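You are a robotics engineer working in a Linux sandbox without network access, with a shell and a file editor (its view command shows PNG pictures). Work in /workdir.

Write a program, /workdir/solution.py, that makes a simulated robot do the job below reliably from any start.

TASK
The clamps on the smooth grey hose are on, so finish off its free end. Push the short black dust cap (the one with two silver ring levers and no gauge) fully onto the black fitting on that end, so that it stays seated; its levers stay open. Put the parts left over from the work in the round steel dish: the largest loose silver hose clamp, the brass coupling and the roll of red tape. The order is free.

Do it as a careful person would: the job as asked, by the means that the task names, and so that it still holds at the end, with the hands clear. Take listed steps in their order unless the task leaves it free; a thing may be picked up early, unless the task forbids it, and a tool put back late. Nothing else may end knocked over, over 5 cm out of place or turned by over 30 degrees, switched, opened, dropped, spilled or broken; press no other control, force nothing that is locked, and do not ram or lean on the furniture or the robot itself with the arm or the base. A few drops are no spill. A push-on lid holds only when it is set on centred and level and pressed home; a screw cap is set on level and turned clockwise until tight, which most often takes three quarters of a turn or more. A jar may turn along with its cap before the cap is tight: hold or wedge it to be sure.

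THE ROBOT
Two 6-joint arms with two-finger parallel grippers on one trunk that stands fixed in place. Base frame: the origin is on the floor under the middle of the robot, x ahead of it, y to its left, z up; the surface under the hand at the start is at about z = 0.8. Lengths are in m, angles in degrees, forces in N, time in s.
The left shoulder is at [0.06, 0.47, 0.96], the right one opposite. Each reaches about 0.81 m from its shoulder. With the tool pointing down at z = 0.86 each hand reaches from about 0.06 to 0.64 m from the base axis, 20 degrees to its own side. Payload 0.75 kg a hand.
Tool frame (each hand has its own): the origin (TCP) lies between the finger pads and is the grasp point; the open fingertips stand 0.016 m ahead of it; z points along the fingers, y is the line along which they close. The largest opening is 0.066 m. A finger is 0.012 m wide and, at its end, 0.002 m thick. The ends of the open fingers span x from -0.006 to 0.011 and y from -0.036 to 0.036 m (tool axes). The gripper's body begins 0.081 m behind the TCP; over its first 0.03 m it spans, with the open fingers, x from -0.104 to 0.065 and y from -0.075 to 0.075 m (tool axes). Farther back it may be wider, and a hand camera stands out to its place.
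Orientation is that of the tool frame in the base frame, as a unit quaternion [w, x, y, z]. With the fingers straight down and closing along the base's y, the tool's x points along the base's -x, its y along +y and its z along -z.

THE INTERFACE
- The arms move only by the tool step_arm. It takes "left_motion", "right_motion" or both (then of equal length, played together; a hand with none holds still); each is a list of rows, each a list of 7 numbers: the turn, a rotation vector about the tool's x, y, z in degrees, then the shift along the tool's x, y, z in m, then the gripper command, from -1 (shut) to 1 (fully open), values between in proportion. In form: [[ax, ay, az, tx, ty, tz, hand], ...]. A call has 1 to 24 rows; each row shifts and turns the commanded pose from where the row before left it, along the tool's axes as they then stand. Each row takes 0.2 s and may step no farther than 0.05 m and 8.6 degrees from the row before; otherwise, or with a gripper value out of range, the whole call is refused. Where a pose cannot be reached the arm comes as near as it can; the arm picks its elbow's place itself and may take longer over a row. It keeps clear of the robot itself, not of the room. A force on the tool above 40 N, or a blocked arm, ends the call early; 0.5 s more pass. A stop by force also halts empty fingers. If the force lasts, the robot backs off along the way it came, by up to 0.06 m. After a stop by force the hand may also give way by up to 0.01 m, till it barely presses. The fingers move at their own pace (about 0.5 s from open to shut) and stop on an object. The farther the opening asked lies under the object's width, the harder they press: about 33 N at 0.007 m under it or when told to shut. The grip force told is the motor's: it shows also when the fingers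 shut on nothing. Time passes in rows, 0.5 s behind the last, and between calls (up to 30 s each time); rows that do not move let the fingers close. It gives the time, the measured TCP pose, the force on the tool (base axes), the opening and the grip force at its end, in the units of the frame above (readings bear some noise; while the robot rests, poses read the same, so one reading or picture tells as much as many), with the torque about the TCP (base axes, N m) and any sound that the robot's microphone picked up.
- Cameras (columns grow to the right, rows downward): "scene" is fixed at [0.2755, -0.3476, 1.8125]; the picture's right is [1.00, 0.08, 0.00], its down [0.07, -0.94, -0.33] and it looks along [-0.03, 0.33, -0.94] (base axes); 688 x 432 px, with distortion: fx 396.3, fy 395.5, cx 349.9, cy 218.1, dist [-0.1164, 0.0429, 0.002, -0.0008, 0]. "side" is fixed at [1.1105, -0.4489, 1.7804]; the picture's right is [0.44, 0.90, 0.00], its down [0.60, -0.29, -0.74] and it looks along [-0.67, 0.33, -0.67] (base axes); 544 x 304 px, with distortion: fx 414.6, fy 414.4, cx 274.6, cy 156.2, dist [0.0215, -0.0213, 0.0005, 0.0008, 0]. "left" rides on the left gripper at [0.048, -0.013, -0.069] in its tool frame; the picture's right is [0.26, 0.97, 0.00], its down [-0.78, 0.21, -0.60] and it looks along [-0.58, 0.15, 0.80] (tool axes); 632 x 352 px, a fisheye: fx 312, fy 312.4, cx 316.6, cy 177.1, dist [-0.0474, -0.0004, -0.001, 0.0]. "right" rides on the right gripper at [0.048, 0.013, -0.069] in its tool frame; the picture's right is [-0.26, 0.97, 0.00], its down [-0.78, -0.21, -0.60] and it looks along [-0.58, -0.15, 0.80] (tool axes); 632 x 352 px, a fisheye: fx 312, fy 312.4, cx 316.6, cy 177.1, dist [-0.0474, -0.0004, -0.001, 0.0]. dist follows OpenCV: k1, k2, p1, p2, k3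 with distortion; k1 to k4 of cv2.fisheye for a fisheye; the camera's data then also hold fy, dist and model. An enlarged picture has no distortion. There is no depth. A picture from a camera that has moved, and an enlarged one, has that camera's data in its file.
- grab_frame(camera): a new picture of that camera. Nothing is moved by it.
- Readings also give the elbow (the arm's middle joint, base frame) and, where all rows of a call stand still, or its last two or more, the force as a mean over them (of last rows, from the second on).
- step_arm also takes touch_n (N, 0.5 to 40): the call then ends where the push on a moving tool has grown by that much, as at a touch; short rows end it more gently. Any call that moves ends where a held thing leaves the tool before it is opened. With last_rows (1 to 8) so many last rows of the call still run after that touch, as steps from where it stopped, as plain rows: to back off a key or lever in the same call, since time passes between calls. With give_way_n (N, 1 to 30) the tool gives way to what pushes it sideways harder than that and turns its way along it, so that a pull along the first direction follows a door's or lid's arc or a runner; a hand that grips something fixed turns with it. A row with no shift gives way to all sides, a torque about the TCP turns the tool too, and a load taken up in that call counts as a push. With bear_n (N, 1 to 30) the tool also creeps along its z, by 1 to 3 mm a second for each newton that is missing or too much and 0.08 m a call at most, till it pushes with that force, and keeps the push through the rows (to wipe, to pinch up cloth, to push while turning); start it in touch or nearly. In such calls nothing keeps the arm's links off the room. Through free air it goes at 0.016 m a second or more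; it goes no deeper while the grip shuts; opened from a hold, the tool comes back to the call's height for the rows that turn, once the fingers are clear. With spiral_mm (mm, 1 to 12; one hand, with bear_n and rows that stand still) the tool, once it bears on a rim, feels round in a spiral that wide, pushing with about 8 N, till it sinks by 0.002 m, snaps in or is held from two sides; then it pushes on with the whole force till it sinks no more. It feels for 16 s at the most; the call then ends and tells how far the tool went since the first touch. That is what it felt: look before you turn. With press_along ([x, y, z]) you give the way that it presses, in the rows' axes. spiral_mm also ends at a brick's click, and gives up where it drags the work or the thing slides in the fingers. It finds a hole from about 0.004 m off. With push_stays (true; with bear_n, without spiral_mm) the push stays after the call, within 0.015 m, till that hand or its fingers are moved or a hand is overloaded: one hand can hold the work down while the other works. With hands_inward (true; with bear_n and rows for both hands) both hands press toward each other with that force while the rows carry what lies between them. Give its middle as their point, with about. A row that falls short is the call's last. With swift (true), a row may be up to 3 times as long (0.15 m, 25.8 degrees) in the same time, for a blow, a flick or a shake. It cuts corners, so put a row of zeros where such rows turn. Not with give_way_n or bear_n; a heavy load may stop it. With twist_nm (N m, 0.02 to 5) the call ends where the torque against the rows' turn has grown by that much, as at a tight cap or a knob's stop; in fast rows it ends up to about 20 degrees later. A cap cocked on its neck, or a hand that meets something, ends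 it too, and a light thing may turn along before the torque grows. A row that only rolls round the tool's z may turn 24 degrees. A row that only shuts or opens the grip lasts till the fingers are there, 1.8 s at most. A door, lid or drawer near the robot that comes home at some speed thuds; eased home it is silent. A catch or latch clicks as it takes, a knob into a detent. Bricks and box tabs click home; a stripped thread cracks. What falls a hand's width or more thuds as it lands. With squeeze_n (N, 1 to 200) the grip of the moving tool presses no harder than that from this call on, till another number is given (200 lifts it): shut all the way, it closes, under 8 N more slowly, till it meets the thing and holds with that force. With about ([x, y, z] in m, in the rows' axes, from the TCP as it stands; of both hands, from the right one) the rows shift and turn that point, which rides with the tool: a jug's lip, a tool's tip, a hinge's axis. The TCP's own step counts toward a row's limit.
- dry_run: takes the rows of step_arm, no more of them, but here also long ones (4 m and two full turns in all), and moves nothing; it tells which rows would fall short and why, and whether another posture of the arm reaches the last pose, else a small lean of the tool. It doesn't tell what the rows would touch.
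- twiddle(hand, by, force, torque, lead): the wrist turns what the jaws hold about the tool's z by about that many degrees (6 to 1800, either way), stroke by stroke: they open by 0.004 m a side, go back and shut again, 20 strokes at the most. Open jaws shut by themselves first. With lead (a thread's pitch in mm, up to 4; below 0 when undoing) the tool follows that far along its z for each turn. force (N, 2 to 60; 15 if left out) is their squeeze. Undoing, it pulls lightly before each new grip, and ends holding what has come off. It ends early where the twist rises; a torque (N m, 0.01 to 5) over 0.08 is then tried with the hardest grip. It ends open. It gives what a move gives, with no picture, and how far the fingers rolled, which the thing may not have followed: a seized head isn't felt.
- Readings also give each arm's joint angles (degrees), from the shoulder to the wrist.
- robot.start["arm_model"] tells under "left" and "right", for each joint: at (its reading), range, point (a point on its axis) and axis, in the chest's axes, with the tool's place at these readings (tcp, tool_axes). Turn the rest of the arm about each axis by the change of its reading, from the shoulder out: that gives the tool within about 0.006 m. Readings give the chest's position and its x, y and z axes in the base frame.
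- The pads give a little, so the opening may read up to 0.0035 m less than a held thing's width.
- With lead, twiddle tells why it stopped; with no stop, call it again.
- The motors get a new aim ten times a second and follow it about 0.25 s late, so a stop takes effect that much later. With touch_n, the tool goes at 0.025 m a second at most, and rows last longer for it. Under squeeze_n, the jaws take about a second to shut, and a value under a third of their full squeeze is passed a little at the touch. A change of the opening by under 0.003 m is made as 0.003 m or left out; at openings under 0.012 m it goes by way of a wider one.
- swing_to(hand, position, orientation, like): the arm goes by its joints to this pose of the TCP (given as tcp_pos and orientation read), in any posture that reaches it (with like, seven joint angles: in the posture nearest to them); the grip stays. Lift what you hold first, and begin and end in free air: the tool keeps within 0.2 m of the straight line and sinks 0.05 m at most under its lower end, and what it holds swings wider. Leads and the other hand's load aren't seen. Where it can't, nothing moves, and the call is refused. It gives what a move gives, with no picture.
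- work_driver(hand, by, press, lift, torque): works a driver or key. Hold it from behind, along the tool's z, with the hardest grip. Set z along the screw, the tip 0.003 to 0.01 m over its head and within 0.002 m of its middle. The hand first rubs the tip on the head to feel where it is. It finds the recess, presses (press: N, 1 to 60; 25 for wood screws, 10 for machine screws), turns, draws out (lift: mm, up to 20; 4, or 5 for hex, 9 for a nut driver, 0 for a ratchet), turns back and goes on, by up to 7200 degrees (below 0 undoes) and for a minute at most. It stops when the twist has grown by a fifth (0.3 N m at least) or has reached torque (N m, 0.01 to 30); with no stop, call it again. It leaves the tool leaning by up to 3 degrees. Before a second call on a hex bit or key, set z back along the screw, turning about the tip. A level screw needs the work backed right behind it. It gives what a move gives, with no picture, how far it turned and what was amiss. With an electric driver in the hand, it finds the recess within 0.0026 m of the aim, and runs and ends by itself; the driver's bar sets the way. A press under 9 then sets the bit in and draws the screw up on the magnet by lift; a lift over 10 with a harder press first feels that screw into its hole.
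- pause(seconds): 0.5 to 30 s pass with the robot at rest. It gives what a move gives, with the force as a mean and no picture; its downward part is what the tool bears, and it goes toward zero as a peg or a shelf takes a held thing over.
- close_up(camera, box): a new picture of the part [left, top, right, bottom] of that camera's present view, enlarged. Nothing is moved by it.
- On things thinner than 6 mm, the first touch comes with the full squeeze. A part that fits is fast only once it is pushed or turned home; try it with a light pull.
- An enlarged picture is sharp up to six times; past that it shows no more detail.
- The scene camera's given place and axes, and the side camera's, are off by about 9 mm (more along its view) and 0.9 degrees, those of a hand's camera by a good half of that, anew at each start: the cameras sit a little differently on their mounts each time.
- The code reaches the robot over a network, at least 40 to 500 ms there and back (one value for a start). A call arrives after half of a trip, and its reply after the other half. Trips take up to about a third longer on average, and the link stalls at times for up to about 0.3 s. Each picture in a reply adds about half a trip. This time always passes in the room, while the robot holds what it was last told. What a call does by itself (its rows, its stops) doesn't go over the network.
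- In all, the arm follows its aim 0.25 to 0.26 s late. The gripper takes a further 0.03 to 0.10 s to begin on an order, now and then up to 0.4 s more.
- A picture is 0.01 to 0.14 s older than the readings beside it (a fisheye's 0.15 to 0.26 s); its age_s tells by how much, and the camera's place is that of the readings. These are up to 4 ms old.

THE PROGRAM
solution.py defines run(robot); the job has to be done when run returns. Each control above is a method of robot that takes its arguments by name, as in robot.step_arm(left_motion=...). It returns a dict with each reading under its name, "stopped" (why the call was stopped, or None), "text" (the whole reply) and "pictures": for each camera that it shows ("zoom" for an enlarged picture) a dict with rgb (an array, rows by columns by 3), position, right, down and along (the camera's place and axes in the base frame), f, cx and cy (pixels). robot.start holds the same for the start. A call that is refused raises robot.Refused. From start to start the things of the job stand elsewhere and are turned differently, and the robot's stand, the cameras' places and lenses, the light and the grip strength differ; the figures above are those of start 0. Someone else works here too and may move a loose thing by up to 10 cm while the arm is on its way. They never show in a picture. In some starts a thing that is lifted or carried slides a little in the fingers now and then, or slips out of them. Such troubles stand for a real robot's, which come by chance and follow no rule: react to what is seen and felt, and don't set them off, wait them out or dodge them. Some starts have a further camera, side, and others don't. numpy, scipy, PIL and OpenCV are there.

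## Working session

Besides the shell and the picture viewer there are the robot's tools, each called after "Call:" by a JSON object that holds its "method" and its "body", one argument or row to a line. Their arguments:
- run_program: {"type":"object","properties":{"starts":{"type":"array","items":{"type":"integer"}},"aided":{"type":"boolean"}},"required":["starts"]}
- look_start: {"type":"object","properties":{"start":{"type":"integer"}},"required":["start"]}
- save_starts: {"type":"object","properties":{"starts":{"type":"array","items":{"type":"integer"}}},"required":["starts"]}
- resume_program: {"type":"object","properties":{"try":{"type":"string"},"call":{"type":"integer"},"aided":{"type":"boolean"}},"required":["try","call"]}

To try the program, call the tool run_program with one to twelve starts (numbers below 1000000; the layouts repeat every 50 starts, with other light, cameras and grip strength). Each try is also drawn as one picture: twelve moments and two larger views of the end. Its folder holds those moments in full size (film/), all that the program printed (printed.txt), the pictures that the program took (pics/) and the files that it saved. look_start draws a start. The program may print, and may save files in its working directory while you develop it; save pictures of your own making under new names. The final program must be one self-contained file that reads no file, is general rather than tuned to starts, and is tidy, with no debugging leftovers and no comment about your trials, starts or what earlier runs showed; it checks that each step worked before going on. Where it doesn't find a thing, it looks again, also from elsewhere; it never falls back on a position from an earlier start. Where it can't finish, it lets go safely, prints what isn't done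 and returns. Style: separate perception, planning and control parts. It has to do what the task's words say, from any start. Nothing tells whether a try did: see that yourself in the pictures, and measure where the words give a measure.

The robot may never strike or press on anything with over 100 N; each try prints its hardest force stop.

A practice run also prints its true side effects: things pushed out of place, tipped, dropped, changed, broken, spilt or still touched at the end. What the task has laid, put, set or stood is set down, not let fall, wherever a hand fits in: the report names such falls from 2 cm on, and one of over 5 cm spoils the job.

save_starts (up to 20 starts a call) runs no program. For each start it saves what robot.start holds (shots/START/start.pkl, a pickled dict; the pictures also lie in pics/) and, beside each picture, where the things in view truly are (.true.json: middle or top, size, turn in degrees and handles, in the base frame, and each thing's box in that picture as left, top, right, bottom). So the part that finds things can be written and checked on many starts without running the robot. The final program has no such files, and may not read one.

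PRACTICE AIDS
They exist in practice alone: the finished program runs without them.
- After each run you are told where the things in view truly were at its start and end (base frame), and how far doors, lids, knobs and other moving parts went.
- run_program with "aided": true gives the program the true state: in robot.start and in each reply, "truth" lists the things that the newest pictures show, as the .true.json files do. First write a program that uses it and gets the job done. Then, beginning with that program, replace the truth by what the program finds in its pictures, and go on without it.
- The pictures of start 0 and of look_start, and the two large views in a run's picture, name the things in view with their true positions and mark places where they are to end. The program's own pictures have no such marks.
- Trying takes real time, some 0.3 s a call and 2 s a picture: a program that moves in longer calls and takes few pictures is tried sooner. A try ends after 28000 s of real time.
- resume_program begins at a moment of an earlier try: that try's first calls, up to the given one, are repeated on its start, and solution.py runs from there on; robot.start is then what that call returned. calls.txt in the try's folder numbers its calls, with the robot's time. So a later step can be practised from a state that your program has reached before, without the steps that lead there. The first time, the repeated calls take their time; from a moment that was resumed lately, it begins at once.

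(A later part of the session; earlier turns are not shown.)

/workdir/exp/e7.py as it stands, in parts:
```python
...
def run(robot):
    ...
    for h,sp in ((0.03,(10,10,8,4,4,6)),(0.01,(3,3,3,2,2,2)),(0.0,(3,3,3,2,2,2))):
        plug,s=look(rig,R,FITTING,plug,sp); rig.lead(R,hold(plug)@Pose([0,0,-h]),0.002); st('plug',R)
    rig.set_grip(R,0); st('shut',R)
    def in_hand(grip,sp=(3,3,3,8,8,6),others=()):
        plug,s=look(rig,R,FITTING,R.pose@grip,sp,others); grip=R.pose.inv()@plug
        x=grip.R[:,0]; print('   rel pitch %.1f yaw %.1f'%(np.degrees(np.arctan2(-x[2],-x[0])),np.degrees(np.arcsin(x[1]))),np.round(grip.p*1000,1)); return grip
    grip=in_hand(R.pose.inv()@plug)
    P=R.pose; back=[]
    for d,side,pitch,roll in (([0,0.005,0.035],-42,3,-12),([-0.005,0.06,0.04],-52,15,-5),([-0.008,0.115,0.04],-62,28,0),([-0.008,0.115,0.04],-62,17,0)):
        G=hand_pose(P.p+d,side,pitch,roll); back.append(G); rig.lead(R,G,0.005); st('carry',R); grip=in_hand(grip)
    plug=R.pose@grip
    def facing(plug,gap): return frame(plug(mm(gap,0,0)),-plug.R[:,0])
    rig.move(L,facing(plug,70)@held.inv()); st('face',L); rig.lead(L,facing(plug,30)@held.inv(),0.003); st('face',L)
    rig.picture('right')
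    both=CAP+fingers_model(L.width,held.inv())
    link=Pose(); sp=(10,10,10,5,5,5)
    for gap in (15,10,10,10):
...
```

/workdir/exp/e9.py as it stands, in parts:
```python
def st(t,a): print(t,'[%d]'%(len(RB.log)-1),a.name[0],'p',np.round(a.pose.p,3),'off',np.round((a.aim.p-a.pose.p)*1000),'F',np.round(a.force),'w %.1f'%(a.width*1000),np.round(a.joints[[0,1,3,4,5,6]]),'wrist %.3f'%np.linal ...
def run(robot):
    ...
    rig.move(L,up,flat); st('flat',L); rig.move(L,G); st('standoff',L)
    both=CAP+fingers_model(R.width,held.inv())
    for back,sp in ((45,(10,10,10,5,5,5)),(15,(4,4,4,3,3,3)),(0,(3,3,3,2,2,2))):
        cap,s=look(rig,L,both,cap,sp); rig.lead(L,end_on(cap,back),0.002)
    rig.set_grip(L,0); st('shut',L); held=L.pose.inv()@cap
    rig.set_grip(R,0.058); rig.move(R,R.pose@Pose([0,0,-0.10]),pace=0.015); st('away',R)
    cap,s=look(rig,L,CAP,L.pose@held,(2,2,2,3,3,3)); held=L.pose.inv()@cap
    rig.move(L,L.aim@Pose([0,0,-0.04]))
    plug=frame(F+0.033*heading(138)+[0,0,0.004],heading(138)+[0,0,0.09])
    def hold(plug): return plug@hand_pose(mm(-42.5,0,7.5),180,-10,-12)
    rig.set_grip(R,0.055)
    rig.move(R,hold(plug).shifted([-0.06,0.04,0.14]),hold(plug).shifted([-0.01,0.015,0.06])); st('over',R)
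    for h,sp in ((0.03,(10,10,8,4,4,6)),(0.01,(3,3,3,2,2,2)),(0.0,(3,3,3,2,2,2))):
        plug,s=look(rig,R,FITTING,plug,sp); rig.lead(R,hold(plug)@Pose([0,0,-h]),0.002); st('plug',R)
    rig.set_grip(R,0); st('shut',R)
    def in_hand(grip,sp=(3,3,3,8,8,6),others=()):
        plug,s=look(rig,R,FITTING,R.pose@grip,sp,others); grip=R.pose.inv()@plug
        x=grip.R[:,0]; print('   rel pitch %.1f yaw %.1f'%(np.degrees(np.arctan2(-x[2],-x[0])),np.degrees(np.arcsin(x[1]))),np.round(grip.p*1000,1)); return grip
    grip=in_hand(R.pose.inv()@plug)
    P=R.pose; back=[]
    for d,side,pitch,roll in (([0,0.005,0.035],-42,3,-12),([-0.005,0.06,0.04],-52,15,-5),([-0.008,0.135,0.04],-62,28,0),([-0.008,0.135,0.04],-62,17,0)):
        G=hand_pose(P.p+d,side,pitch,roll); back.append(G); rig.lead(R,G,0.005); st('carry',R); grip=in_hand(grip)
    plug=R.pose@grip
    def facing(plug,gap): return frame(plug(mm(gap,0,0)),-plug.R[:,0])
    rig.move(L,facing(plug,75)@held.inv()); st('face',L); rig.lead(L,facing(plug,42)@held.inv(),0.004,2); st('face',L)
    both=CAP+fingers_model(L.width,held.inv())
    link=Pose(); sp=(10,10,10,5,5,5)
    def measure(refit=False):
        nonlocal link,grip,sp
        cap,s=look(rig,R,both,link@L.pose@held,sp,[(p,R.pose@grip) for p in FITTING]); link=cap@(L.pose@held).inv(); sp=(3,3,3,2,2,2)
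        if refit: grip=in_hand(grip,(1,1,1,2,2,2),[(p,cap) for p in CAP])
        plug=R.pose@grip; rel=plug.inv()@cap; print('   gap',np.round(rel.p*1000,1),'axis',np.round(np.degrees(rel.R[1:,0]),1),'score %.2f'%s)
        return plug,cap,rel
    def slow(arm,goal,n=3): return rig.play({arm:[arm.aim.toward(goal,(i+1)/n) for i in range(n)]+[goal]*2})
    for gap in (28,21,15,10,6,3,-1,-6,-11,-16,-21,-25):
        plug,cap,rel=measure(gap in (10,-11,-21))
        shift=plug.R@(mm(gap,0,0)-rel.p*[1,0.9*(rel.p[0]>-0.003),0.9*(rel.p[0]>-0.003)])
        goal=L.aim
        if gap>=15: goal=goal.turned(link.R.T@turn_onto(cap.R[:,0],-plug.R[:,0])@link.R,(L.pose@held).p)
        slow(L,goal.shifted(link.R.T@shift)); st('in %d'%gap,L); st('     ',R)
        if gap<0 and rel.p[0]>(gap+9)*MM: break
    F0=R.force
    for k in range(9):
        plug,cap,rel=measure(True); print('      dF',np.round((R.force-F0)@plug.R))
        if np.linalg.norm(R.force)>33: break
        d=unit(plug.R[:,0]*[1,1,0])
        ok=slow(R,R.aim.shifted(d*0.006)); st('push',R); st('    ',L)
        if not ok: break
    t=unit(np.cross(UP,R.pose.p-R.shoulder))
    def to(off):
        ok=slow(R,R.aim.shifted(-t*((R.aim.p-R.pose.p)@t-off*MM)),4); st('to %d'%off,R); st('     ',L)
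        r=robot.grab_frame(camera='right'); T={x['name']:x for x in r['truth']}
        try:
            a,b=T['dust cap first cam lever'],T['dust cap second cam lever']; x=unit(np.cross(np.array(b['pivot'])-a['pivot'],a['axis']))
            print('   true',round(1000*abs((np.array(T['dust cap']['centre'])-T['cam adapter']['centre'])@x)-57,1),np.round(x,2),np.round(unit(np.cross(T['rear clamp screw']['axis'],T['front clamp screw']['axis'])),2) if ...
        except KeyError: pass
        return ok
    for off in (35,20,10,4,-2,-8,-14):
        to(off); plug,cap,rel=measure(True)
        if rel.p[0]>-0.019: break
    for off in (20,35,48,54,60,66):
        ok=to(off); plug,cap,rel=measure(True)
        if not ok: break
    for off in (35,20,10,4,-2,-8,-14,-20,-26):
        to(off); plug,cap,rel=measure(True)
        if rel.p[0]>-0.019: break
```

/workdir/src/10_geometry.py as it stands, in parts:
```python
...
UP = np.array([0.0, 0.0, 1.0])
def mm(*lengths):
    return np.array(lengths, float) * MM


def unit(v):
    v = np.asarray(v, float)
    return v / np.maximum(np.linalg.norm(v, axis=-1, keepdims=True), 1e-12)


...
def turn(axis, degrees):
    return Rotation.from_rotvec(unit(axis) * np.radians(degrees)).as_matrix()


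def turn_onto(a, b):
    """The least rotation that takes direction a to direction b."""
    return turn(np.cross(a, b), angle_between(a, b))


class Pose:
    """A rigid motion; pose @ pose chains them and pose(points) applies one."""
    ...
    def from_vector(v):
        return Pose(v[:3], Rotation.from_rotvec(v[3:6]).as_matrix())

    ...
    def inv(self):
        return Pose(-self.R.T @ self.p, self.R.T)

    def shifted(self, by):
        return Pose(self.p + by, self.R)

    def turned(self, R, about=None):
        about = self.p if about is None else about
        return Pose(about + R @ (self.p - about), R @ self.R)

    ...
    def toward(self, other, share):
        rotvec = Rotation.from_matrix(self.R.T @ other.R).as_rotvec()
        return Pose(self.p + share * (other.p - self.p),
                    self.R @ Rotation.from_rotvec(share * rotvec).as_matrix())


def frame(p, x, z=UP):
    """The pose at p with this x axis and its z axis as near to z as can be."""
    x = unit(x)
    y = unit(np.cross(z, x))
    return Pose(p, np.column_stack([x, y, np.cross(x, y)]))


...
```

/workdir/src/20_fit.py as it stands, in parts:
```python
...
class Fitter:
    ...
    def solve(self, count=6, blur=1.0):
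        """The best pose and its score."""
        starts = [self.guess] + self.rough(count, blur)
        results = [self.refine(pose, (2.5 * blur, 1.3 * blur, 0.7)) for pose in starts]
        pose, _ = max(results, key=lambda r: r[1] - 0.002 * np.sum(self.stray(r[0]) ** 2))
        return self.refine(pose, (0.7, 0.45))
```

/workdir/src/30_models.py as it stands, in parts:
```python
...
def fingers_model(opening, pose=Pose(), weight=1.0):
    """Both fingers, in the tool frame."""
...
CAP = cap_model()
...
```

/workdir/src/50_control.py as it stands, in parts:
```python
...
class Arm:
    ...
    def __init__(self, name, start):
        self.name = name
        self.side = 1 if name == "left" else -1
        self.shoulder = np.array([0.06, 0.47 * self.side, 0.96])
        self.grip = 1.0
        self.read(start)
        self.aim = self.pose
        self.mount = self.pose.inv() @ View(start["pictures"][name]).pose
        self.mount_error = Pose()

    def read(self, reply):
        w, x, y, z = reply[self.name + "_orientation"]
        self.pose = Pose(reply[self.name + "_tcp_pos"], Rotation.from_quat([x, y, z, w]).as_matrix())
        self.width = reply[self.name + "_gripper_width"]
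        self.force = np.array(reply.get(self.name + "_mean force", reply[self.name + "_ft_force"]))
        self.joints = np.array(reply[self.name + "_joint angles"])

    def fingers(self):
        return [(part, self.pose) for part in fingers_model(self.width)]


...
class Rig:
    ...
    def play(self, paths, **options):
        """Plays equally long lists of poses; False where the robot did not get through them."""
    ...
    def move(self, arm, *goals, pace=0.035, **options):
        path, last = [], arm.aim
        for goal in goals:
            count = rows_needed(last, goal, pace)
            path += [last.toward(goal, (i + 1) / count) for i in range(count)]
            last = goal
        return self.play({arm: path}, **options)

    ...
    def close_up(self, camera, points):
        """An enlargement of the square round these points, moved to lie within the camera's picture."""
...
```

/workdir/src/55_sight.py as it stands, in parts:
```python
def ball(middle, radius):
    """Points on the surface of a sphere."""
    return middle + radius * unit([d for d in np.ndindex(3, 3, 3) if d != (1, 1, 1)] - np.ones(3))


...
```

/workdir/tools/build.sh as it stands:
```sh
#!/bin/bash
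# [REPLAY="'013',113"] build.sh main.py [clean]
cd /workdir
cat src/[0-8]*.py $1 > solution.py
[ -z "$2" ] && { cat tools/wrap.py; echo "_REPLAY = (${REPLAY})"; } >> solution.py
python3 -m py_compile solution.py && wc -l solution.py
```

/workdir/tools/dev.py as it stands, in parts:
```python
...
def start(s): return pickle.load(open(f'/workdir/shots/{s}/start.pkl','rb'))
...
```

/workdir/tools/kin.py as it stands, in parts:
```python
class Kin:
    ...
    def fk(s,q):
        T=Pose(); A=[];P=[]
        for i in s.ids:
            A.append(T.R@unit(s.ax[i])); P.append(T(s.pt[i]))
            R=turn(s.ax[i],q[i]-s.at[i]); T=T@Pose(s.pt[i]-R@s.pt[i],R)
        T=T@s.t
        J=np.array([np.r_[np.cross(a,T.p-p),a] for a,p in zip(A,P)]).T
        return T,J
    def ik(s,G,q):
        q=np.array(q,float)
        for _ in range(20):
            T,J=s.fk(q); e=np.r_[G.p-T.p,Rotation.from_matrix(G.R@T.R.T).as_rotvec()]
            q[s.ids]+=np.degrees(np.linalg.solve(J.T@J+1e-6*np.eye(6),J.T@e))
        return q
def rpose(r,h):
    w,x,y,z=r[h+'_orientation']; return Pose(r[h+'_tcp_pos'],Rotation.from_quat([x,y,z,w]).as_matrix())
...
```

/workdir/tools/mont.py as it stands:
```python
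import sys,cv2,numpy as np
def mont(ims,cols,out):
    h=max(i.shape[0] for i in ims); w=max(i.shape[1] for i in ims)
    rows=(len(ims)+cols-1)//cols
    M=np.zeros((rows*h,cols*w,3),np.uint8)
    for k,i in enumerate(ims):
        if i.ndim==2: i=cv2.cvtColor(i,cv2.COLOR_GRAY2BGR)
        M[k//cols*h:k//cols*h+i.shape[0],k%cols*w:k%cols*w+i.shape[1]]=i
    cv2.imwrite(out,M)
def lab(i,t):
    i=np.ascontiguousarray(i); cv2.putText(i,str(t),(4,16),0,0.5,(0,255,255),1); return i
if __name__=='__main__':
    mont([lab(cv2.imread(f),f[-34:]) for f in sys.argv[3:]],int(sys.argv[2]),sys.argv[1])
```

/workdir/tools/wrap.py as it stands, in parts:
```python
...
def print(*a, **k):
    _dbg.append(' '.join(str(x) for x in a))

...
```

```bash
cd /workdir && cat > /tmp/k.py <<'E'
exec(open('/workdir/tools/dev.py').read())
def tr(run,h):
    L=pickle.load(open(run+'/log.pkl','rb')); K=Kin(L[0][2]['arm_model'][h]); aim=rpose(L[0][2],h); out=[]
    for i,(n,k,r) in enumerate(L):
        if 'clock' not in r: continue
        for row in k.get(h+'_motion',[]): aim=aim@Pose.from_vector(np.r_[row[3:6],np.radians(row[:3])])
        P=rpose(r,h)
        if r['stopped'] or 'out of reach' in r['text']: aim=P; continue
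        q=np.array(r[h+'_joint angles']); T,J=K.fk(q); qa=K.ik(aim@P.inv()@T,q); F=np.array(r.get(h+'_mean force',r[h+'_ft_force'])); M=np.array(r[h+'_torque'])
        out.append(((qa-q)[K.ids],-J.T@np.r_[F,M+np.cross(-0.2*T.R[:,2],F)],-J.T@np.r_[0,0,0,M]))
    return np.array(out)
for run in ('runs/008_start3','runs/009_start20','runs/009_start23','runs/012_start7','runs/014_start7'):
  for h in ('left','right'):
    o=tr(run,h); s=''
    if o[:,0].std(0).min()<0.05: continue
    for j in range(6):
        x,y=o[:,0,j],o[:,1,j]; m=(np.abs(x)<8); A=np.c_[x[m],np.ones(m.sum())]; c=np.linalg.lstsq(A,y[m],rcond=None)[0]
        s+=' | %.2f %+.2f sd%.2f [%.1f %.1f]'%(c[0],c[1],np.std(y[m]-A@c),*np.percentile(x[m],[5,95]))
    print(run[5:],h[0],len(o),s)
E
python3 /tmp/k.py
```

```text
008_start3 l 57  | 1.81 +0.02 sd0.34 [-0.2 0.2] | 2.50 -0.08 sd0.65 [-1.0 1.1] | 2.04 +0.57 sd1.00 [-0.7 0.7] | 0.06 +0.10 sd0.09 [-0.3 0.4] | 0.30 -0.23 sd0.32 [-0.6 0.0] | -0.00 +0.07 sd0.07 [-0.0 0.6]
008_start3 r 57  | 2.53 +0.20 sd0.35 [-0.3 1.2] | 2.39 +0.74 sd0.57 [-2.3 0.6] | 2.43 -0.46 sd1.24 [-1.0 0.8] | 0.15 -0.07 sd0.20 [-0.9 0.3] | 0.53 +0.07 sd0.28 [-0.8 0.4] | 0.26 -0.01 sd0.08 [-0.9 0.4]
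009_start20 r 56  | 2.66 -0.02 sd0.35 [-0.2 2.3] | 2.43 +0.96 sd0.75 [-3.3 0.3] | 2.25 -1.03 sd1.22 [-1.0 0.9] | 0.10 -0.04 sd0.19 [-0.6 1.8] | 0.44 +0.01 sd0.25 [-1.0 0.3] | 0.26 -0.03 sd0.07 [-3.4 0.4]
009_start23 r 26  | 2.77 +1.51 sd1.99 [-0.1 0.7] | 0.74 -2.26 sd2.66 [-2.9 4.2] | 0.06 -0.61 sd1.35 [-7.0 2.2] | 0.08 +0.02 sd0.14 [-0.5 1.1] | 0.03 -0.16 sd0.23 [-1.1 3.2] | 0.09 -0.32 sd0.31 [-0.8 3.1]
012_start7 l 84  | 1.83 -0.10 sd0.61 [-0.1 0.2] | 2.88 +0.78 sd1.22 [-2.0 0.7] | 1.62 +0.51 sd0.78 [-0.7 0.6] | 0.00 +0.01 sd0.07 [-0.5 2.9] | 0.81 -0.03 sd0.19 [-0.5 0.2] | -0.01 -0.01 sd0.06 [-2.7 0.7]
012_start7 r 84  | 2.66 +0.16 sd0.38 [-0.2 3.2] | 2.64 +0.46 sd0.44 [-2.6 0.5] | 3.89 -0.74 sd0.82 [-1.0 0.5] | -0.08 -0.14 sd0.21 [-0.5 2.0] | 0.55 +0.17 sd0.26 [-0.9 0.2] | 0.27 -0.01 sd0.09 [-2.6 0.3]
014_start7 l 81  | 4.59 +0.09 sd0.66 [-0.1 0.4] | 3.31 +1.26 sd1.74 [-1.8 0.8] | 2.66 +0.77 sd1.02 [-0.6 0.3] | -0.02 -0.02 sd0.06 [-2.0 1.9] | 0.59 -0.03 sd0.35 [-0.3 0.2] | 0.01 -0.02 sd0.05 [-2.0 2.5]
014_start7 r 81  | 2.63 +0.16 sd0.53 [-0.1 4.7] | 2.48 +0.41 sd0.60 [-2.7 0.5] | 4.06 -0.35 sd1.15 [-1.2 0.6] | -0.14 -0.09 sd0.18 [-0.5 2.3] | 0.44 -0.01 sd0.31 [-0.8 0.4] | 0.22 -0.13 sd0.19 [-3.1 0.9]
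```

```bash
cd /workdir && cat > src/45_linkage.py <<'E'


# ---------------------------------------------------------------------------
# Planning: how an arm's joints carry its hand
# ---------------------------------------------------------------------------

class Linkage:
    """The six turning joints of an arm; angles in degrees."""

    TURNING = [0, 1, 3, 4, 5, 6]
    STIFFNESS = np.array([2.6, 2.5, 3.0, 1.8, 1.8, 0.26])  # N m a degree

    def __init__(self, model, chest):
        self.rest = np.array(model["at"])[self.TURNING]
        self.limits = np.array(model["range"])[self.TURNING]
        self.points = chest(model["point"])[self.TURNING]
        self.axes = unit(np.array(model["axis"])[self.TURNING]) @ chest.R.T
        self.tool = chest @ Pose(model["tcp"], Rotation.from_matrix(np.transpose(model["tool_axes"])).as_matrix())

    def forward(self, joints):
        """The tool's pose and its Jacobian."""
        link, axes, points = Pose(), [], []
        for point, axis, angle in zip(self.points, self.axes, joints - self.rest):
            axes.append(link.R @ axis)
            points.append(link(point))
            link = link @ Pose().turned(turn(axis, angle), point)
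        tool = link @ self.tool
        return tool, np.column_stack([np.cross(axes, tool.p - points), axes]).T

    def inverse(self, goal, joints):
        for _ in range(20):
            tool, jacobian = self.forward(joints)
            error = np.r_[goal.p - tool.p, Rotation.from_matrix(goal.R @ tool.R.T).as_rotvec()]
            joints = joints + np.degrees(np.linalg.solve(jacobian.T @ jacobian + 1e-6 * np.eye(6), jacobian.T @ error))
        return joints

    def strain(self, joints, pose, aim):
        """How far each joint's aim lies beyond its reading."""
        return self.inverse(self.forward(joints)[0] @ pose.inv() @ aim, joints) - joints

    def strained(self, joints, pose, strain):
        """The aim that strains the joints so."""
        return pose @ self.forward(joints)[0].inv() @ self.forward(joints + strain)[0]

    def strain_for(self, joints, force, lever):
        """The strain that bears a force at a point which lies by the lever from the TCP."""
        return self.forward(joints)[1].T @ np.r_[force, np.cross(lever, force)] / self.STIFFNESS
E
python3 - <<'E'
s=open('/workdir/src/50_control.py').read()
s=s.replace('''        self.shoulder = np.array([0.06, 0.47 * self.side, 0.96])
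''','''        self.linkage = Linkage(start["arm_model"][name], Pose(start["chest position"], np.transpose(start["chest axes"])))
        self.shoulder = np.array([0.06, 0.47 * self.side, 0.96])
''').replace('''np.array(reply[self.name + "_joint angles"])''','''np.array(reply[self.name + "_joint angles"])[Linkage.TURNING]''')
s=s.replace('''    def fingers(self):''','''    def strain(self):
        return self.linkage.strain(self.joints, self.pose, self.aim)

    def fingers(self):''')
open('/workdir/src/50_control.py','w').write(s)
s=open('/workdir/exp/e8.py').read().replace("a.joints[[0,1,3,4,5,6]]","a.joints")
s=s.replace("    F0=R.force\n","    S0={}\n").replace("        slow(L,goal.shifted(link.R.T@shift));","        if gap==-21: free={a:(a.strain(),a.joints) for a in (L,R)}\n        slow(L,goal.shifted(link.R.T@shift));")
a=s.index("    for k in range(9):")
s=s[:a]+'''    plug,cap,rel=measure(True)
    print({a.name:np.round(free[a][0],2) for a in free})
    J0={a:a.joints for a in (L,R)}
    def press(f):
        goals={}
        for a,part in ((L,L.pose@held),(R,R.pose@grip)):
            base=free[a][0].copy(); base[[1,2,4]]=[-0.85 if a is L else -1.4,0.1 if a is L else -0.3,base[4]*0.3]
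            dq=base+a.linkage.strain_for(a.joints,f*part.R[:,0],part.p-a.pose.p)
            goals[a]=a.linkage.strained(a.joints,a.pose,dq)
        ok=rig.play({a:[a.aim.toward(g,(i+1)/4) for i in range(4)]+[g]*2 for a,g in goals.items()}); st('f=%d'%f,R); st('    ',L)
        print('      dq',np.round(R.joints-J0[R],1),np.round(L.joints-J0[L],1),np.round(R.strain(),1),np.round(L.strain(),1))
        return ok
    for f in (5,10,15,20,24,28,32):
        ok=press(f); plug,cap,rel=measure(True)
        if not ok: break
    for f in (15,0,-4,-8,-12,-16,-20,-25):
        ok=press(f); plug,cap,rel=measure(True)
        if not ok or rel.p[0]>-0.019: break
'''
open('/workdir/exp/e9.py','w').write(s)
E
REPLAY="'013',97" tools/build.sh exp/e9.py
```

```text
867 solution.py
```

Call:
{"method": "resume_program", "body": {
  "try": "013_start7",
  "call": 97,
  "aided": true
}}

```text
start 7: the program ran to its end; ended at 202 s after 30 calls; force stops 1, the hardest at 40 N; side effects: adapter was pushed out of place; adapter is still touched; dust cap is still touched; picture: runs/015_start7/film.png
truly, at the start (base frame, m): wide hose clamp middle [0.449, -0.012, 0.805], turned -118.0 degrees; steel parts dish middle [0.395, 0.239, 0.821], turned 64.0 degrees; cam adapter middle [0.478, -0.331, 0.817], turned -132.0 degrees; brass coupling middle [0.306, 0.005, 0.814], turned 116.0 degrees; insulating tape middle [0.257, -0.182, 0.809], turned 2.0 degrees; dust cap second cam lever middle [0.341, -0.105, 0.818], turned to 125.0 degrees (shut 0.0, open 125.0); dust cap first cam lever middle [0.341, -0.036, 0.818], turned to 125.0 degrees (shut 0.0, open 125.0); dust cap middle [0.37, -0.07, 0.818], turned 90.0 degrees; wide clamp screw middle [0.45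, -0.035, 0.805], turned to -0.0 degrees (shut 0.0, open 720.0); rear clamp screw middle [0.484, -0.359, 0.827], turned to 0.0 degrees (shut 0.0, open 1980.0); nut driver middle [0.528, -0.028, 0.816], turned 94.0 degrees; gauge coupler first cam lever middle [0.509, 0.191, 0.818], turned to 0.0 degrees (shut 0.0, open 125.0); test valve lever middle [0.516, 0.265, 0.845], turned to 0.0 degrees (shut 0.0, open 90.0); gauge coupler middle [0.532, 0.24, 0.827], turned -177.0 degrees; gauge coupler second cam lever middle [0.56, 0.193, 0.818], turned to 0.0 degrees (shut 0.0, open 125.0); outlet hose middle [0.608, -0.318, 0.847]
truly, at the end (base frame, m): wide hose clamp middle [0.449, -0.012, 0.805], turned -118.0 degrees; steel parts dish middle [0.395, 0.239, 0.821], turned 64.0 degrees; cam adapter middle [0.467, -0.198, 0.856], turned -158.0 degrees; brass coupling middle [0.303, 0.012, 0.814], turned 120.0 degrees; insulating tape middle [0.257, -0.182, 0.809], turned 2.0 degrees; dust cap middle [0.456, -0.165, 0.875], turned -156.0 degrees; rear clamp screw middle [0.462, -0.229, 0.855], turned to 0.0 degrees (shut 0.0, open 1980.0); dust cap second cam lever middle [0.5, -0.172, 0.866], turned to 114.7 degrees (shut 0.0, open 125.0); dust cap first cam lever middle [0.434, -0.202, 0.864], turned to 120.2 degrees (shut 0.0, open 125.0); outlet hose middle [0.584, -0.27, 0.85]; nut driver middle [0.528, -0.028, 0.816], turned 94.0 degrees; timber offcut middle [0.64, -0.314, 0.818], turned 90.0 degrees; pump wire middle [0.741, -0.332, 0.824]; pump inlet clamp screw middle [0.795, -0.148, 0.843], turned to 630.0 degrees (shut 0.0, open 720.0); gauge coupler first cam lever middle [0.509, 0.191, 0.818], turned to 0.0 degrees (shut 0.0, open 125.0); gauge coupler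 second cam lever middle [0.56, 0.193, 0.818], turned to 0.0 degrees (shut 0.0, open 125.0)
truly, parts that move: dust cap second cam lever turns from 0 (shut) to 125 (open) degrees: 125 at the start, 114.5 to 125 on the way, 114.7 at the end; dust cap first cam lever turns from 0 (shut) to 125 (open) degrees: 125 at the start, 120 to 125 on the way, 120.2 at the end; wide clamp screw turns from 0 (shut) to 720 (open) degrees: -0 at the start, -0 to -0 on the way, -0 at the end; rear clamp screw turns from 0 (shut) to 1980 (open) degrees: 0 at the start, 0 to 0 on the way, 0 at the end; gauge coupler first cam lever turns from 0 (shut) to 125 (open) degrees: 0 at the start, 0 to 0 on the way, 0 at the end; test valve lever turns from 0 (shut) to 90 (open) degrees: 0 at the start, 0 to 0 on the way, 0 at the end; gauge coupler second cam lever turns from 0 (shut) to 125 (open) degrees: 0 at the start, 0 to 0 on the way, 0 at the end; pump inlet clamp screw turns from 0 (shut) to 720 (open) degrees: 630 at the start, 630 to 630 on the way, 630 at the end
```

```bash
cd /workdir && sed -n '/^{/,$p' runs/015_start7/dbg.txt | grep -v -e '^  fit' | sed 's/  */ /g; s/wrist.*//' | cut -c1-150
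```

```text
{'left': array([ 0.27, 0.54, -0.67, -0.93, 0.22, 1.04]), 'right': array([ 1.42, -2.65, -0.04, 0.68, -0.67, -2.67])}
f=5 [98] r p [ 0.48 -0.2 0.866] off [-7. 23. 20.] F [ 5. -10. -9.] w 24.8 [ 26. 35. 78. 18. 69. -98.] 
 [98] l p [ 0.47 -0.149 0.877] off [-4. -3. 6.] F [-2. 7. 4.] w 36.3 [ 54. 57. 58. -63. -10. -32.] 
 dq [ 0. 0. 0.1 0. -0.1 -0.1] [ 0. 0. -0.2 -2.5 0.2 2.5] [ 2.2 -1.8 -0.5 1.4 -0.2 -2.7] [ 0.4 -0.5 0.2 1.4 -0.1 -1.1]
 rel pitch 7.6 yaw -4.4 [-43. -2.2 0.7]
 gap [-21.7 -0.7 -0.1] axis [-3.5 3.3] score 0.34
f=10 [101] r p [ 0.478 -0.2 0.865] off [-9. 31. 25.] F [ 0. -18. -11.] w 25.1 [ 26. 35. 78. 17. 69. -98.] 
 [101] l p [ 0.469 -0.15 0.877] off [-5. -4. 1.] F [-4. 15. 9.] w 36.3 [ 54. 57. 57. -68. -9. -27.] 
 dq [ 0.1 0. 0.1 -0.3 0.3 -0.2] [ 0.1 0. -0.4 -7.4 0.4 7. ] [ 3. -2.2 -0.7 2. -0.5 -2.5] [ 0.5 -0.1 0.3 3.6 -0.2 -3.3]
 rel pitch 7.2 yaw -4.5 [-42.8 -2.3 0.8]
 gap [-22.1 -0.5 -0.6] axis [-2.6 2.4] score 0.32
f=15 [104] r p [ 0.477 -0.2 0.865] off [-14. 40. 30.] F [ -0. -24. -16.] w 25.1 [ 27. 35. 78. 17. 69. -98.] 
 [104] l p [ 0.468 -0.15 0.877] off [-8. -5. -5.] F [-3. 12. 10.] w 36.3 [ 54. 57. 57. -73. -9. -22.] 
 dq [ 0.3 0. 0. -0.9 0.6 -0.2] [ 0.1 0. -0.7 -12.4 0.6 12.1] [ 3.8 -2.6 -0.9 2.9 -0.3 -2.6] [ 0.7 0.4 0.2 4.3 -0. -4.3]
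 rel pitch 7.4 yaw -4.5 [-42.7 -2. 0.9]
 gap [-21.9 -0.2 -1.3] axis [-2.1 1.7] score 0.32
f=20 [107] r p [ 0.477 -0.201 0.865] off [-19. 48. 34.] F [ 3. -27. -17.] w 25.1 [ 27. 35. 78. 17. 70. -98.] 
 [107] l p [ 0.468 -0.15 0.877] off [-11. -5. -11.] F [-3. 10. 9.] w 36.3 [ 54. 57. 57. -73. -9. -22.] 
 dq [ 0.3 0. 0. -0.9 0.7 -0.3] [ 0.2 0. -0.8 -13. 0.7 12.7] [ 4.9 -3. -1. 2.8 -0.3 -2.6] [ 0.9 0.7 0.1 -0.4 -0. 0.5]
 rel pitch 8.1 yaw -4.4 [-42.6 -2.3 0.4]
 gap [-21.9 -0. -1. ] axis [-2.1 2.5] score 0.31
f=24 [110] r p [ 0.477 -0.201 0.866] off [-22. 54. 38.] F [ 12. -27. -16.] w 25.1 [ 27. 35. 78. 17. 70. -98.] 
 [110] l p [ 0.467 -0.151 0.879] off [-13. -5. -15.] F [-1. 10. 8.] w 36.3 [ 54. 57. 57. -76. -9. -18.] 
 dq [ 0.3 0. -0.2 -1. 1. -0.3] [ 0.2 0. -1.1 -16.3 0.7 15.8] [ 5.5 -3.4 -1.1 3.4 -0.4 -2.6] [ 1.1 1. 0.4 1.5 0.1 -1.2]
 rel pitch 8.5 yaw -4.5 [-42.4 -2.5 0. ]
 gap [-21.8 0.4 -0.8] axis [-2. 2.7] score 0.32
 [113] step_arm stopped in row 6 (right hand): the force on the tool passed its limit at 40 N (the reading ['stops so far: 1, the hardest at 40 N', 's
f=28 [113] r p [ 0.478 -0.205 0.866] off [0. 0. 0.] F [ 3. -32. -23.] w 25.1 [ 26. 35. 78. 16. 70. -96.] 
 [113] l p [ 0.467 -0.151 0.879] off [0. 0. 0.] F [-4. 17. 16.] w 36.3 [ 54. 57. 56. -80. -9. -14.] 
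 dq [ 0.1 0. -0.1 -1.6 1.2 1.3] [ 0.2 0. -1.4 -20.3 0.9 20.2] [ 0. 0. 0. 0. -0. 0.] [ 0. -0. 0. 0. -0. -0.]
 rel pitch 7.3 yaw -4.8 [-41.7 -2.1 0.9]
 gap [-18.9 -0.8 -0.2] axis [-3.2 0.2] score 0.35
f=15 [116] r p [ 0.476 -0.201 0.865] off [-13. 36. 29.] F [ 17. -14. -13.] w 25.1 [ 27. 35. 78. 16. 70. -98.] 
 [116] l p [ 0.466 -0.152 0.879] off [-8. -4. -6.] F [3. 1. 0.] w 36.3 [ 55. 57. 56. -78. -9. -17.] 
 dq [ 0.5 0. -0.1 -1.5 1.2 -0.2] [ 0.4 0. -1.3 -17.3 1. 17. ] [ 3.5 -2.5 -1. 2.3 0. -1. ] [ 0.6 0.4 -0.1 -4.4 0.1 4.8]
 rel pitch 9.0 yaw -4.5 [-42.6 -2. -0.1]
 gap [-23.1 -0.5 1.6] axis [-1.4 2.7] score 0.32
f=0 [119] r p [ 0.476 -0.201 0.865] off [-4. 14. 14.] F [17. -2. -4.] w 25.1 [ 27. 35. 78. 16. 70. -99.] 
 [119] l p [ 0.466 -0.152 0.879] off [-3. -2. 9.] F [ 3. -3. -0.] w 36.3 [ 55. 57. 57. -76. -9. -19.] 
 dq [ 0.5 0. -0.1 -1.6 1. -1.3] [ 0.4 0. -1.2 -15.8 1. 15.5] [ 1.4 -1.4 -0.3 0.8 -0.1 -1.8] [ 0.2 -0.8 0.2 -0.8 -0.1 0.9]
 rel pitch 9.0 yaw -4.4 [-42.3 -2.1 -0.2]
 gap [-22.8 -0.4 2.3] axis [-0.5 3.5] score 0.36
f=-4 [122] r p [ 0.476 -0.202 0.865] off [-1. 8. 10.] F [ 3. -4. -6.] w 25.1 [ 27. 35. 78. 16. 70. -100.] 
 [122] l p [ 0.466 -0.152 0.878] off [-0. -2. 15.] F [ 2. -1. -0.] w 36.3 [ 55. 57. 57. -78. -9. -16.] 
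 dq [ 0.5 0. -0.1 -1.7 1. -2.1] [ 0.4 -0.1 -1.2 -18.3 1.1 17.8] [ 0.7 -1.1 -0.1 0.4 -0.3 -1.8] [ 0.2 -1.2 0. 0.4 0.1 -0.1]
 rel pitch 9.1 yaw -4.7 [-42.2 -2.5 -0.5]
 gap [-22.9 0.1 1.1] axis [-0. 2.5] score 0.36
f=-8 [125] r p [ 0.477 -0.206 0.864] off [1. 5. 8.] F [10. 0. -2.] w 25.1 [ 26. 35. 78. 16. 70. -101.] 
 [125] l p [ 0.465 -0.153 0.879] off [ 1. -1. 17.] F [ 4. -7. -4.] w 36.3 [ 55. 57. 57. -77. -9. -18.] 
 dq [ 0.1 0. 0.2 -2. 1. -2.8] [ 0.5 -0.1 -1.2 -17.1 1.1 16.6] [ 0.5 -0.8 -0.2 0.1 -0.3 -1.9] [-0.1 -1.4 0.1 -1.8 -0. 2. ]
 rel pitch 9.7 yaw -4.9 [-42.4 -2.2 -0.6]
 gap [-17.8 -0.9 0.8] axis [0.1 3.2] score 0.41
```

```bash
cd /workdir && python3 -c "
import json,glob
ks=set(); names=set()
for f in glob.glob('shots/*/pics/*.true.json'):
    d=json.load(open(f)); ks|=set(d)
    for t in d['things']: names.add((t['name'],tuple(sorted(t))))
print(ks)
for n in sorted(names): print(n[0],[k for k in n[1] if k not in('name','box','centre','size','yaw')],end='; ')
d=json.load(open('shots/7/pics/000_scene.true.json')); print({k:v for k,v in d.items() if k!='things'})
"; ls start0 start0/pics
```

```text
{'things', 'time_s'}
brass coupling ['foot_top_z', 'tilt']; cam adapter ['foot_top_z', 'tilt']; cam adapter ['foot_top_z', 'tilt']; dust cap ['foot_top_z', 'tilt']; dust cap first cam lever ['axis', 'handles', 'moves', 'now', 'pivot', 'shut_open']; dust cap second cam lever ['axis', 'handles', 'moves', 'now', 'pivot', 'shut_open']; dust cap second cam lever ['axis', 'handles', 'moves', 'now', 'pivot', 'shut_open']; gauge coupler ['foot_top_z', 'tilt']; gauge coupler ['foot_top_z', 'tilt']; gauge coupler first cam lever ['axis', 'handles', 'moves', 'now', 'pivot', 'shut_open']; gauge coupler first cam lever ['axis', 'handles', 'moves', 'now', 'pivot', 'shut_open']; gauge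 coupler second cam lever ['axis', 'handles', 'moves', 'now', 'pivot', 'shut_open']; gauge coupler second cam lever ['axis', 'handles', 'moves', 'now', 'pivot', 'shut_open']; hose clamp ['foot_top_z', 'tilt']; hose clamp ['foot_top_z', 'tilt']; insulating tape ['foot_top_z', 'tilt']; insulating tape ['foot_top_z', 'tilt']; nut driver ['foot_top_z', 'tilt']; nut driver ['foot_top_z', 'tilt']; outlet hose ['corners', 'top_z']; outlet hose ['corners', 'top_z']; pump outlet clamp screw ['axis', 'moves', 'now', 'pivot', 'shut_open']; pump outlet clamp screw ['axis', 'moves', 'now', 'pivot', 'shut_open']; rear clamp screw ['axis', 'moves', 'now', 'pivot', 'shut_open']; rear clamp screw ['axis', 'moves', 'now', 'pivot', 'shut_open']; spare clamp screw ['axis', 'moves', 'now', 'pivot', 'shut_open']; spare clamp screw ['axis', 'moves', 'now', 'pivot', 'shut_open']; steel parts dish ['foot_top_z', 'tilt']; steel parts dish ['foot_top_z', 'tilt']; test valve lever ['axis', 'handles', 'moves', 'now', 'pivot', 'shut_open']; test valve lever ['axis', 'handles', 'moves', 'now', 'pivot', 'shut_open']; timber offcut ['foot_top_z', 'tilt']; timber offcut ['foot_top_z', 'tilt']; wide clamp screw ['axis', 'moves', 'now', 'pivot', 'shut_open']; wide clamp screw ['axis', 'moves', 'now', 'pivot', 'shut_open']; wide hose clamp ['foot_top_z', 'tilt']; wide hose clamp ['foot_top_z', 'tilt']; {'time_s': 0.0}
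start0:
pics

start0/pics:
000_left.json
000_left.png
000_right.json
000_right.png
000_scene.json
000_scene.png
000_side.json
000_side.png
```

View /workdir/start0/pics/000_right.png

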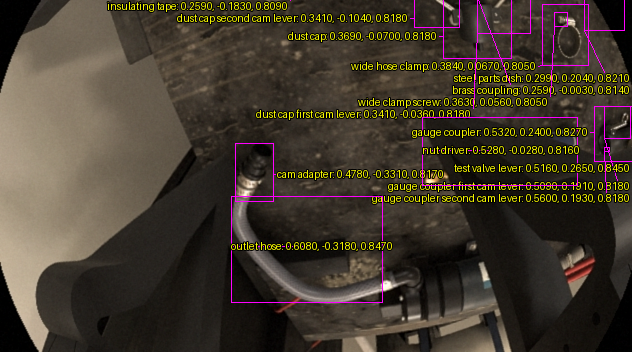

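```bash
cd /workdir && python3 - <<'E'
s=open('/workdir/exp/e9.py').read()
s=s.replace('-30,0,6','-33,0,6').replace('0.135,0.04','0.115,0.04').replace("mm(-42.5,0,7.5)","mm(-44,0,9)")
s=s.replace("        if gap>=15: goal=goal.turned(link.R.T@turn_onto(cap.R[:,0],-plug.R[:,0])@link.R,(L.pose@held).p)\n",
"        goal=goal.turned(link.R.T@Pose().toward(Pose(R=turn_onto(cap.R[:,0],-plug.R[:,0])),1 if gap>=15 else 0.4).R@link.R,(L.pose@held).p)\n")
s=s.replace("            dq=base+a.linkage.strain_for(a.joints,f*part.R[:,0],part.p-a.pose.p)\n","            dq=base+a.linkage.strain_for(a.joints,f*part.R[:,0],part.p-a.pose.p)*([1,0.4,0.7,1,1,1] if a is R else [1,1,1,0.5,0.5,0.5])\n")
s=s.replace("(5,10,15,20,24,28,32)","(6,12,18,23,27,31,34)").replace("(15,0,-4,","(15,-4,")
s=s.replace("    plug=frame(F+0.033","""    cap=L.pose@held
    rig.move(R,R.aim.shifted([0.03,-0.08,0.0]))
    view=frame(cap(mm(110,0,0)),-cap.R[:,0],UP)@Pose(R=np.array([[0,0,1],[-1,0,0],[0,-1,0]])); view=view@Pose(R=turn((0,0,1),0))
    plug=frame(F+0.033""") if 0 else s
s=s.replace("    both=CAP+fingers_model(L.width,held.inv())\n    link","    both=CAP+fingers_model(L.width,held.inv())\n    link")
s=s.replace("    plug,cap,rel=measure(True)\n    print({a.name","    plug,cap,rel=measure(True)\n    for c in ('scene','side','left'): rig.close_up(c,ball(plug.p,0.03))\n    print({a.name")
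open('/workdir/exp/e10.py','w').write(s)
E
tools/build.sh exp/e10.py
```

```text
868 solution.py
```

Call:
{"method": "run_program", "body": {
  "starts": [7],
  "aided": true
}}

```text
start 7: the program ran to its end; ended at 119 s after 91 calls; force stops 0; side effects: adapter was pushed out of place; adapter is still touched; dust cap is still touched; picture: runs/016_start7/film.png
truly, at the start (base frame, m): wide hose clamp middle [0.449, -0.012, 0.805], turned -118.0 degrees; steel parts dish middle [0.395, 0.239, 0.821], turned 64.0 degrees; cam adapter middle [0.478, -0.331, 0.817], turned -132.0 degrees; brass coupling middle [0.306, 0.005, 0.814], turned 116.0 degrees; insulating tape middle [0.257, -0.182, 0.809], turned 2.0 degrees; dust cap second cam lever middle [0.341, -0.105, 0.818], turned to 125.0 degrees (shut 0.0, open 125.0); dust cap first cam lever middle [0.341, -0.036, 0.818], turned to 125.0 degrees (shut 0.0, open 125.0); dust cap middle [0.37, -0.07, 0.818], turned 90.0 degrees; wide clamp screw middle [0.45, -0.035, 0.805], turned to -0.0 degrees (shut 0.0, open 720.0); rear clamp screw middle [0.484, -0.359, 0.827], turned to 0.0 degrees (shut 0.0, open 1980.0); nut driver middle [0.528, -0.028, 0.816], turned 94.0 degrees; gauge coupler first cam lever middle [0.509, 0.191, 0.818], turned to 0.0 degrees (shut 0.0, open 125.0); test valve lever middle [0.516, 0.265, 0.845], turned to 0.0 degrees (shut 0.0, open 90.0); gauge coupler middle [0.532, 0.24, 0.827], turned -177.0 degrees; gauge coupler second cam lever middle [0.56, 0.193, 0.818], turned to 0.0 degrees (shut 0.0, open 125.0); outlet hose middle [0.608, -0.318, 0.847]
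truly, at the end (base frame, m): wide hose clamp middle [0.449, -0.012, 0.805], turned -118.0 degrees; steel parts dish middle [0.395, 0.239, 0.821], turned 64.0 degrees; cam adapter middle [0.47, -0.209, 0.856], turned -162.0 degrees; brass coupling middle [0.306, 0.006, 0.814], turned 116.0 degrees; insulating tape middle [0.257, -0.182, 0.809], turned 2.0 degrees; dust cap middle [0.458, -0.172, 0.875], turned -156.0 degrees; rear clamp screw middle [0.462, -0.239, 0.855], turned to 0.0 degrees (shut 0.0, open 1980.0); front clamp screw middle [0.465, -0.213, 0.841], turned to 0.0 degrees (shut 0.0, open 720.0); dust cap first cam lever middle [0.438, -0.21, 0.865], turned to 125.0 degrees (shut 0.0, open 125.0); dust cap second cam lever middle [0.501, -0.182, 0.866], turned to 125.0 degrees (shut 0.0, open 125.0); outlet hose middle [0.585, -0.276, 0.853]; timber offcut middle [0.64, -0.314, 0.818], turned 90.0 degrees; nut driver middle [0.528, -0.028, 0.816], turned 94.0 degrees; pump wire middle [0.741, -0.332, 0.824]; pump inlet clamp screw middle [0.795, -0.148, 0.843], turned to 630.0 degrees (shut 0.0, open 720.0); gauge coupler first cam lever middle [0.509, 0.191, 0.818], turned to 0.0 degrees (shut 0.0, open 125.0)
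truly, parts that move: dust cap second cam lever turns from 0 (shut) to 125 (open) degrees: 125 at the start, 125 to 125 on the way, 125 at the end; dust cap first cam lever turns from 0 (shut) to 125 (open) degrees: 125 at the start, 125 to 125 on the way, 125 at the end; wide clamp screw turns from 0 (shut) to 720 (open) degrees: -0 at the start, -0 to -0 on the way, -0 at the end; rear clamp screw turns from 0 (shut) to 1980 (open) degrees: 0 at the start, 0 to 0 on the way, 0 at the end; gauge coupler first cam lever turns from 0 (shut) to 125 (open) degrees: 0 at the start, 0 to 0 on the way, 0 at the end; test valve lever turns from 0 (shut) to 90 (open) degrees: 0 at the start, 0 to 0 on the way, 0 at the end; gauge coupler second cam lever turns from 0 (shut) to 125 (open) degrees: 0 at the start, 0 to 0 on the way, 0 at the end; pump outlet clamp screw turns from 0 (shut) to 720 (open) degrees: 630 at the start, 630 to 630 on the way, 630 at the end
Traceback (most recent call last):
  File "solution.py", line 835, in run
    _run(rec)
    ~~~~^^^^^
  File "solution.py", line 783, in run
    print({a.name:np.round(free[a][0],2) for a in free})
                                                  ^^^^
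UnboundLocalError: cannot access local variable 'free' where it is not associated with a value
```

```bash
cd /workdir && sed -n '/^face/,/^{/p' runs/016_start7/dbg.txt | grep -e gap -e rel | sed 's/  */ /g' | tr '\n' ';'; echo; sed -n '/^{/,$p' runs/016_start7/dbg.txt | grep -v -e '^  fit' | sed 's/  */ /g; s/wrist.*//' | cut -c1-150
```

```text
 gap [43.4 6.2 3. ] axis [-1.5 -3.2] score 0.54; gap [27.6 5.2 -1.1] axis [ 0.9 -0.4] score 0.49; gap [21. 0.6 1.1] axis [0.4 0.3] score 0.50; rel pitch 6.6 yaw -2.0 [-43.4 -1.5 4.3]; gap [14.4 -2.1 -1.3] axis [-0.5 0.7] score 0.45; gap [10. -0.6 -0.9] axis [-0.5 0.3] score 0.44; gap [ 6.2 1.9 -0.1] axis [-0.2 -0.1] score 0.45; gap [2.3 2.3 0.6] axis [0.2 0.1] score 0.43; gap [-1.3 1.9 2.7] axis [ 0.2 -0.9] score 0.46; rel pitch 6.9 yaw -2.0 [-43.5 -1.3 4. ]; gap [-1. 1.7 2. ] axis [-0.4 -1.1] score 0.45; rel pitch 6.8 yaw -2.2 [-43.2 -1.5 4.2]; gap [-0.1 2.2 0.9] axis [-1. -0.1] score 0.46;
```

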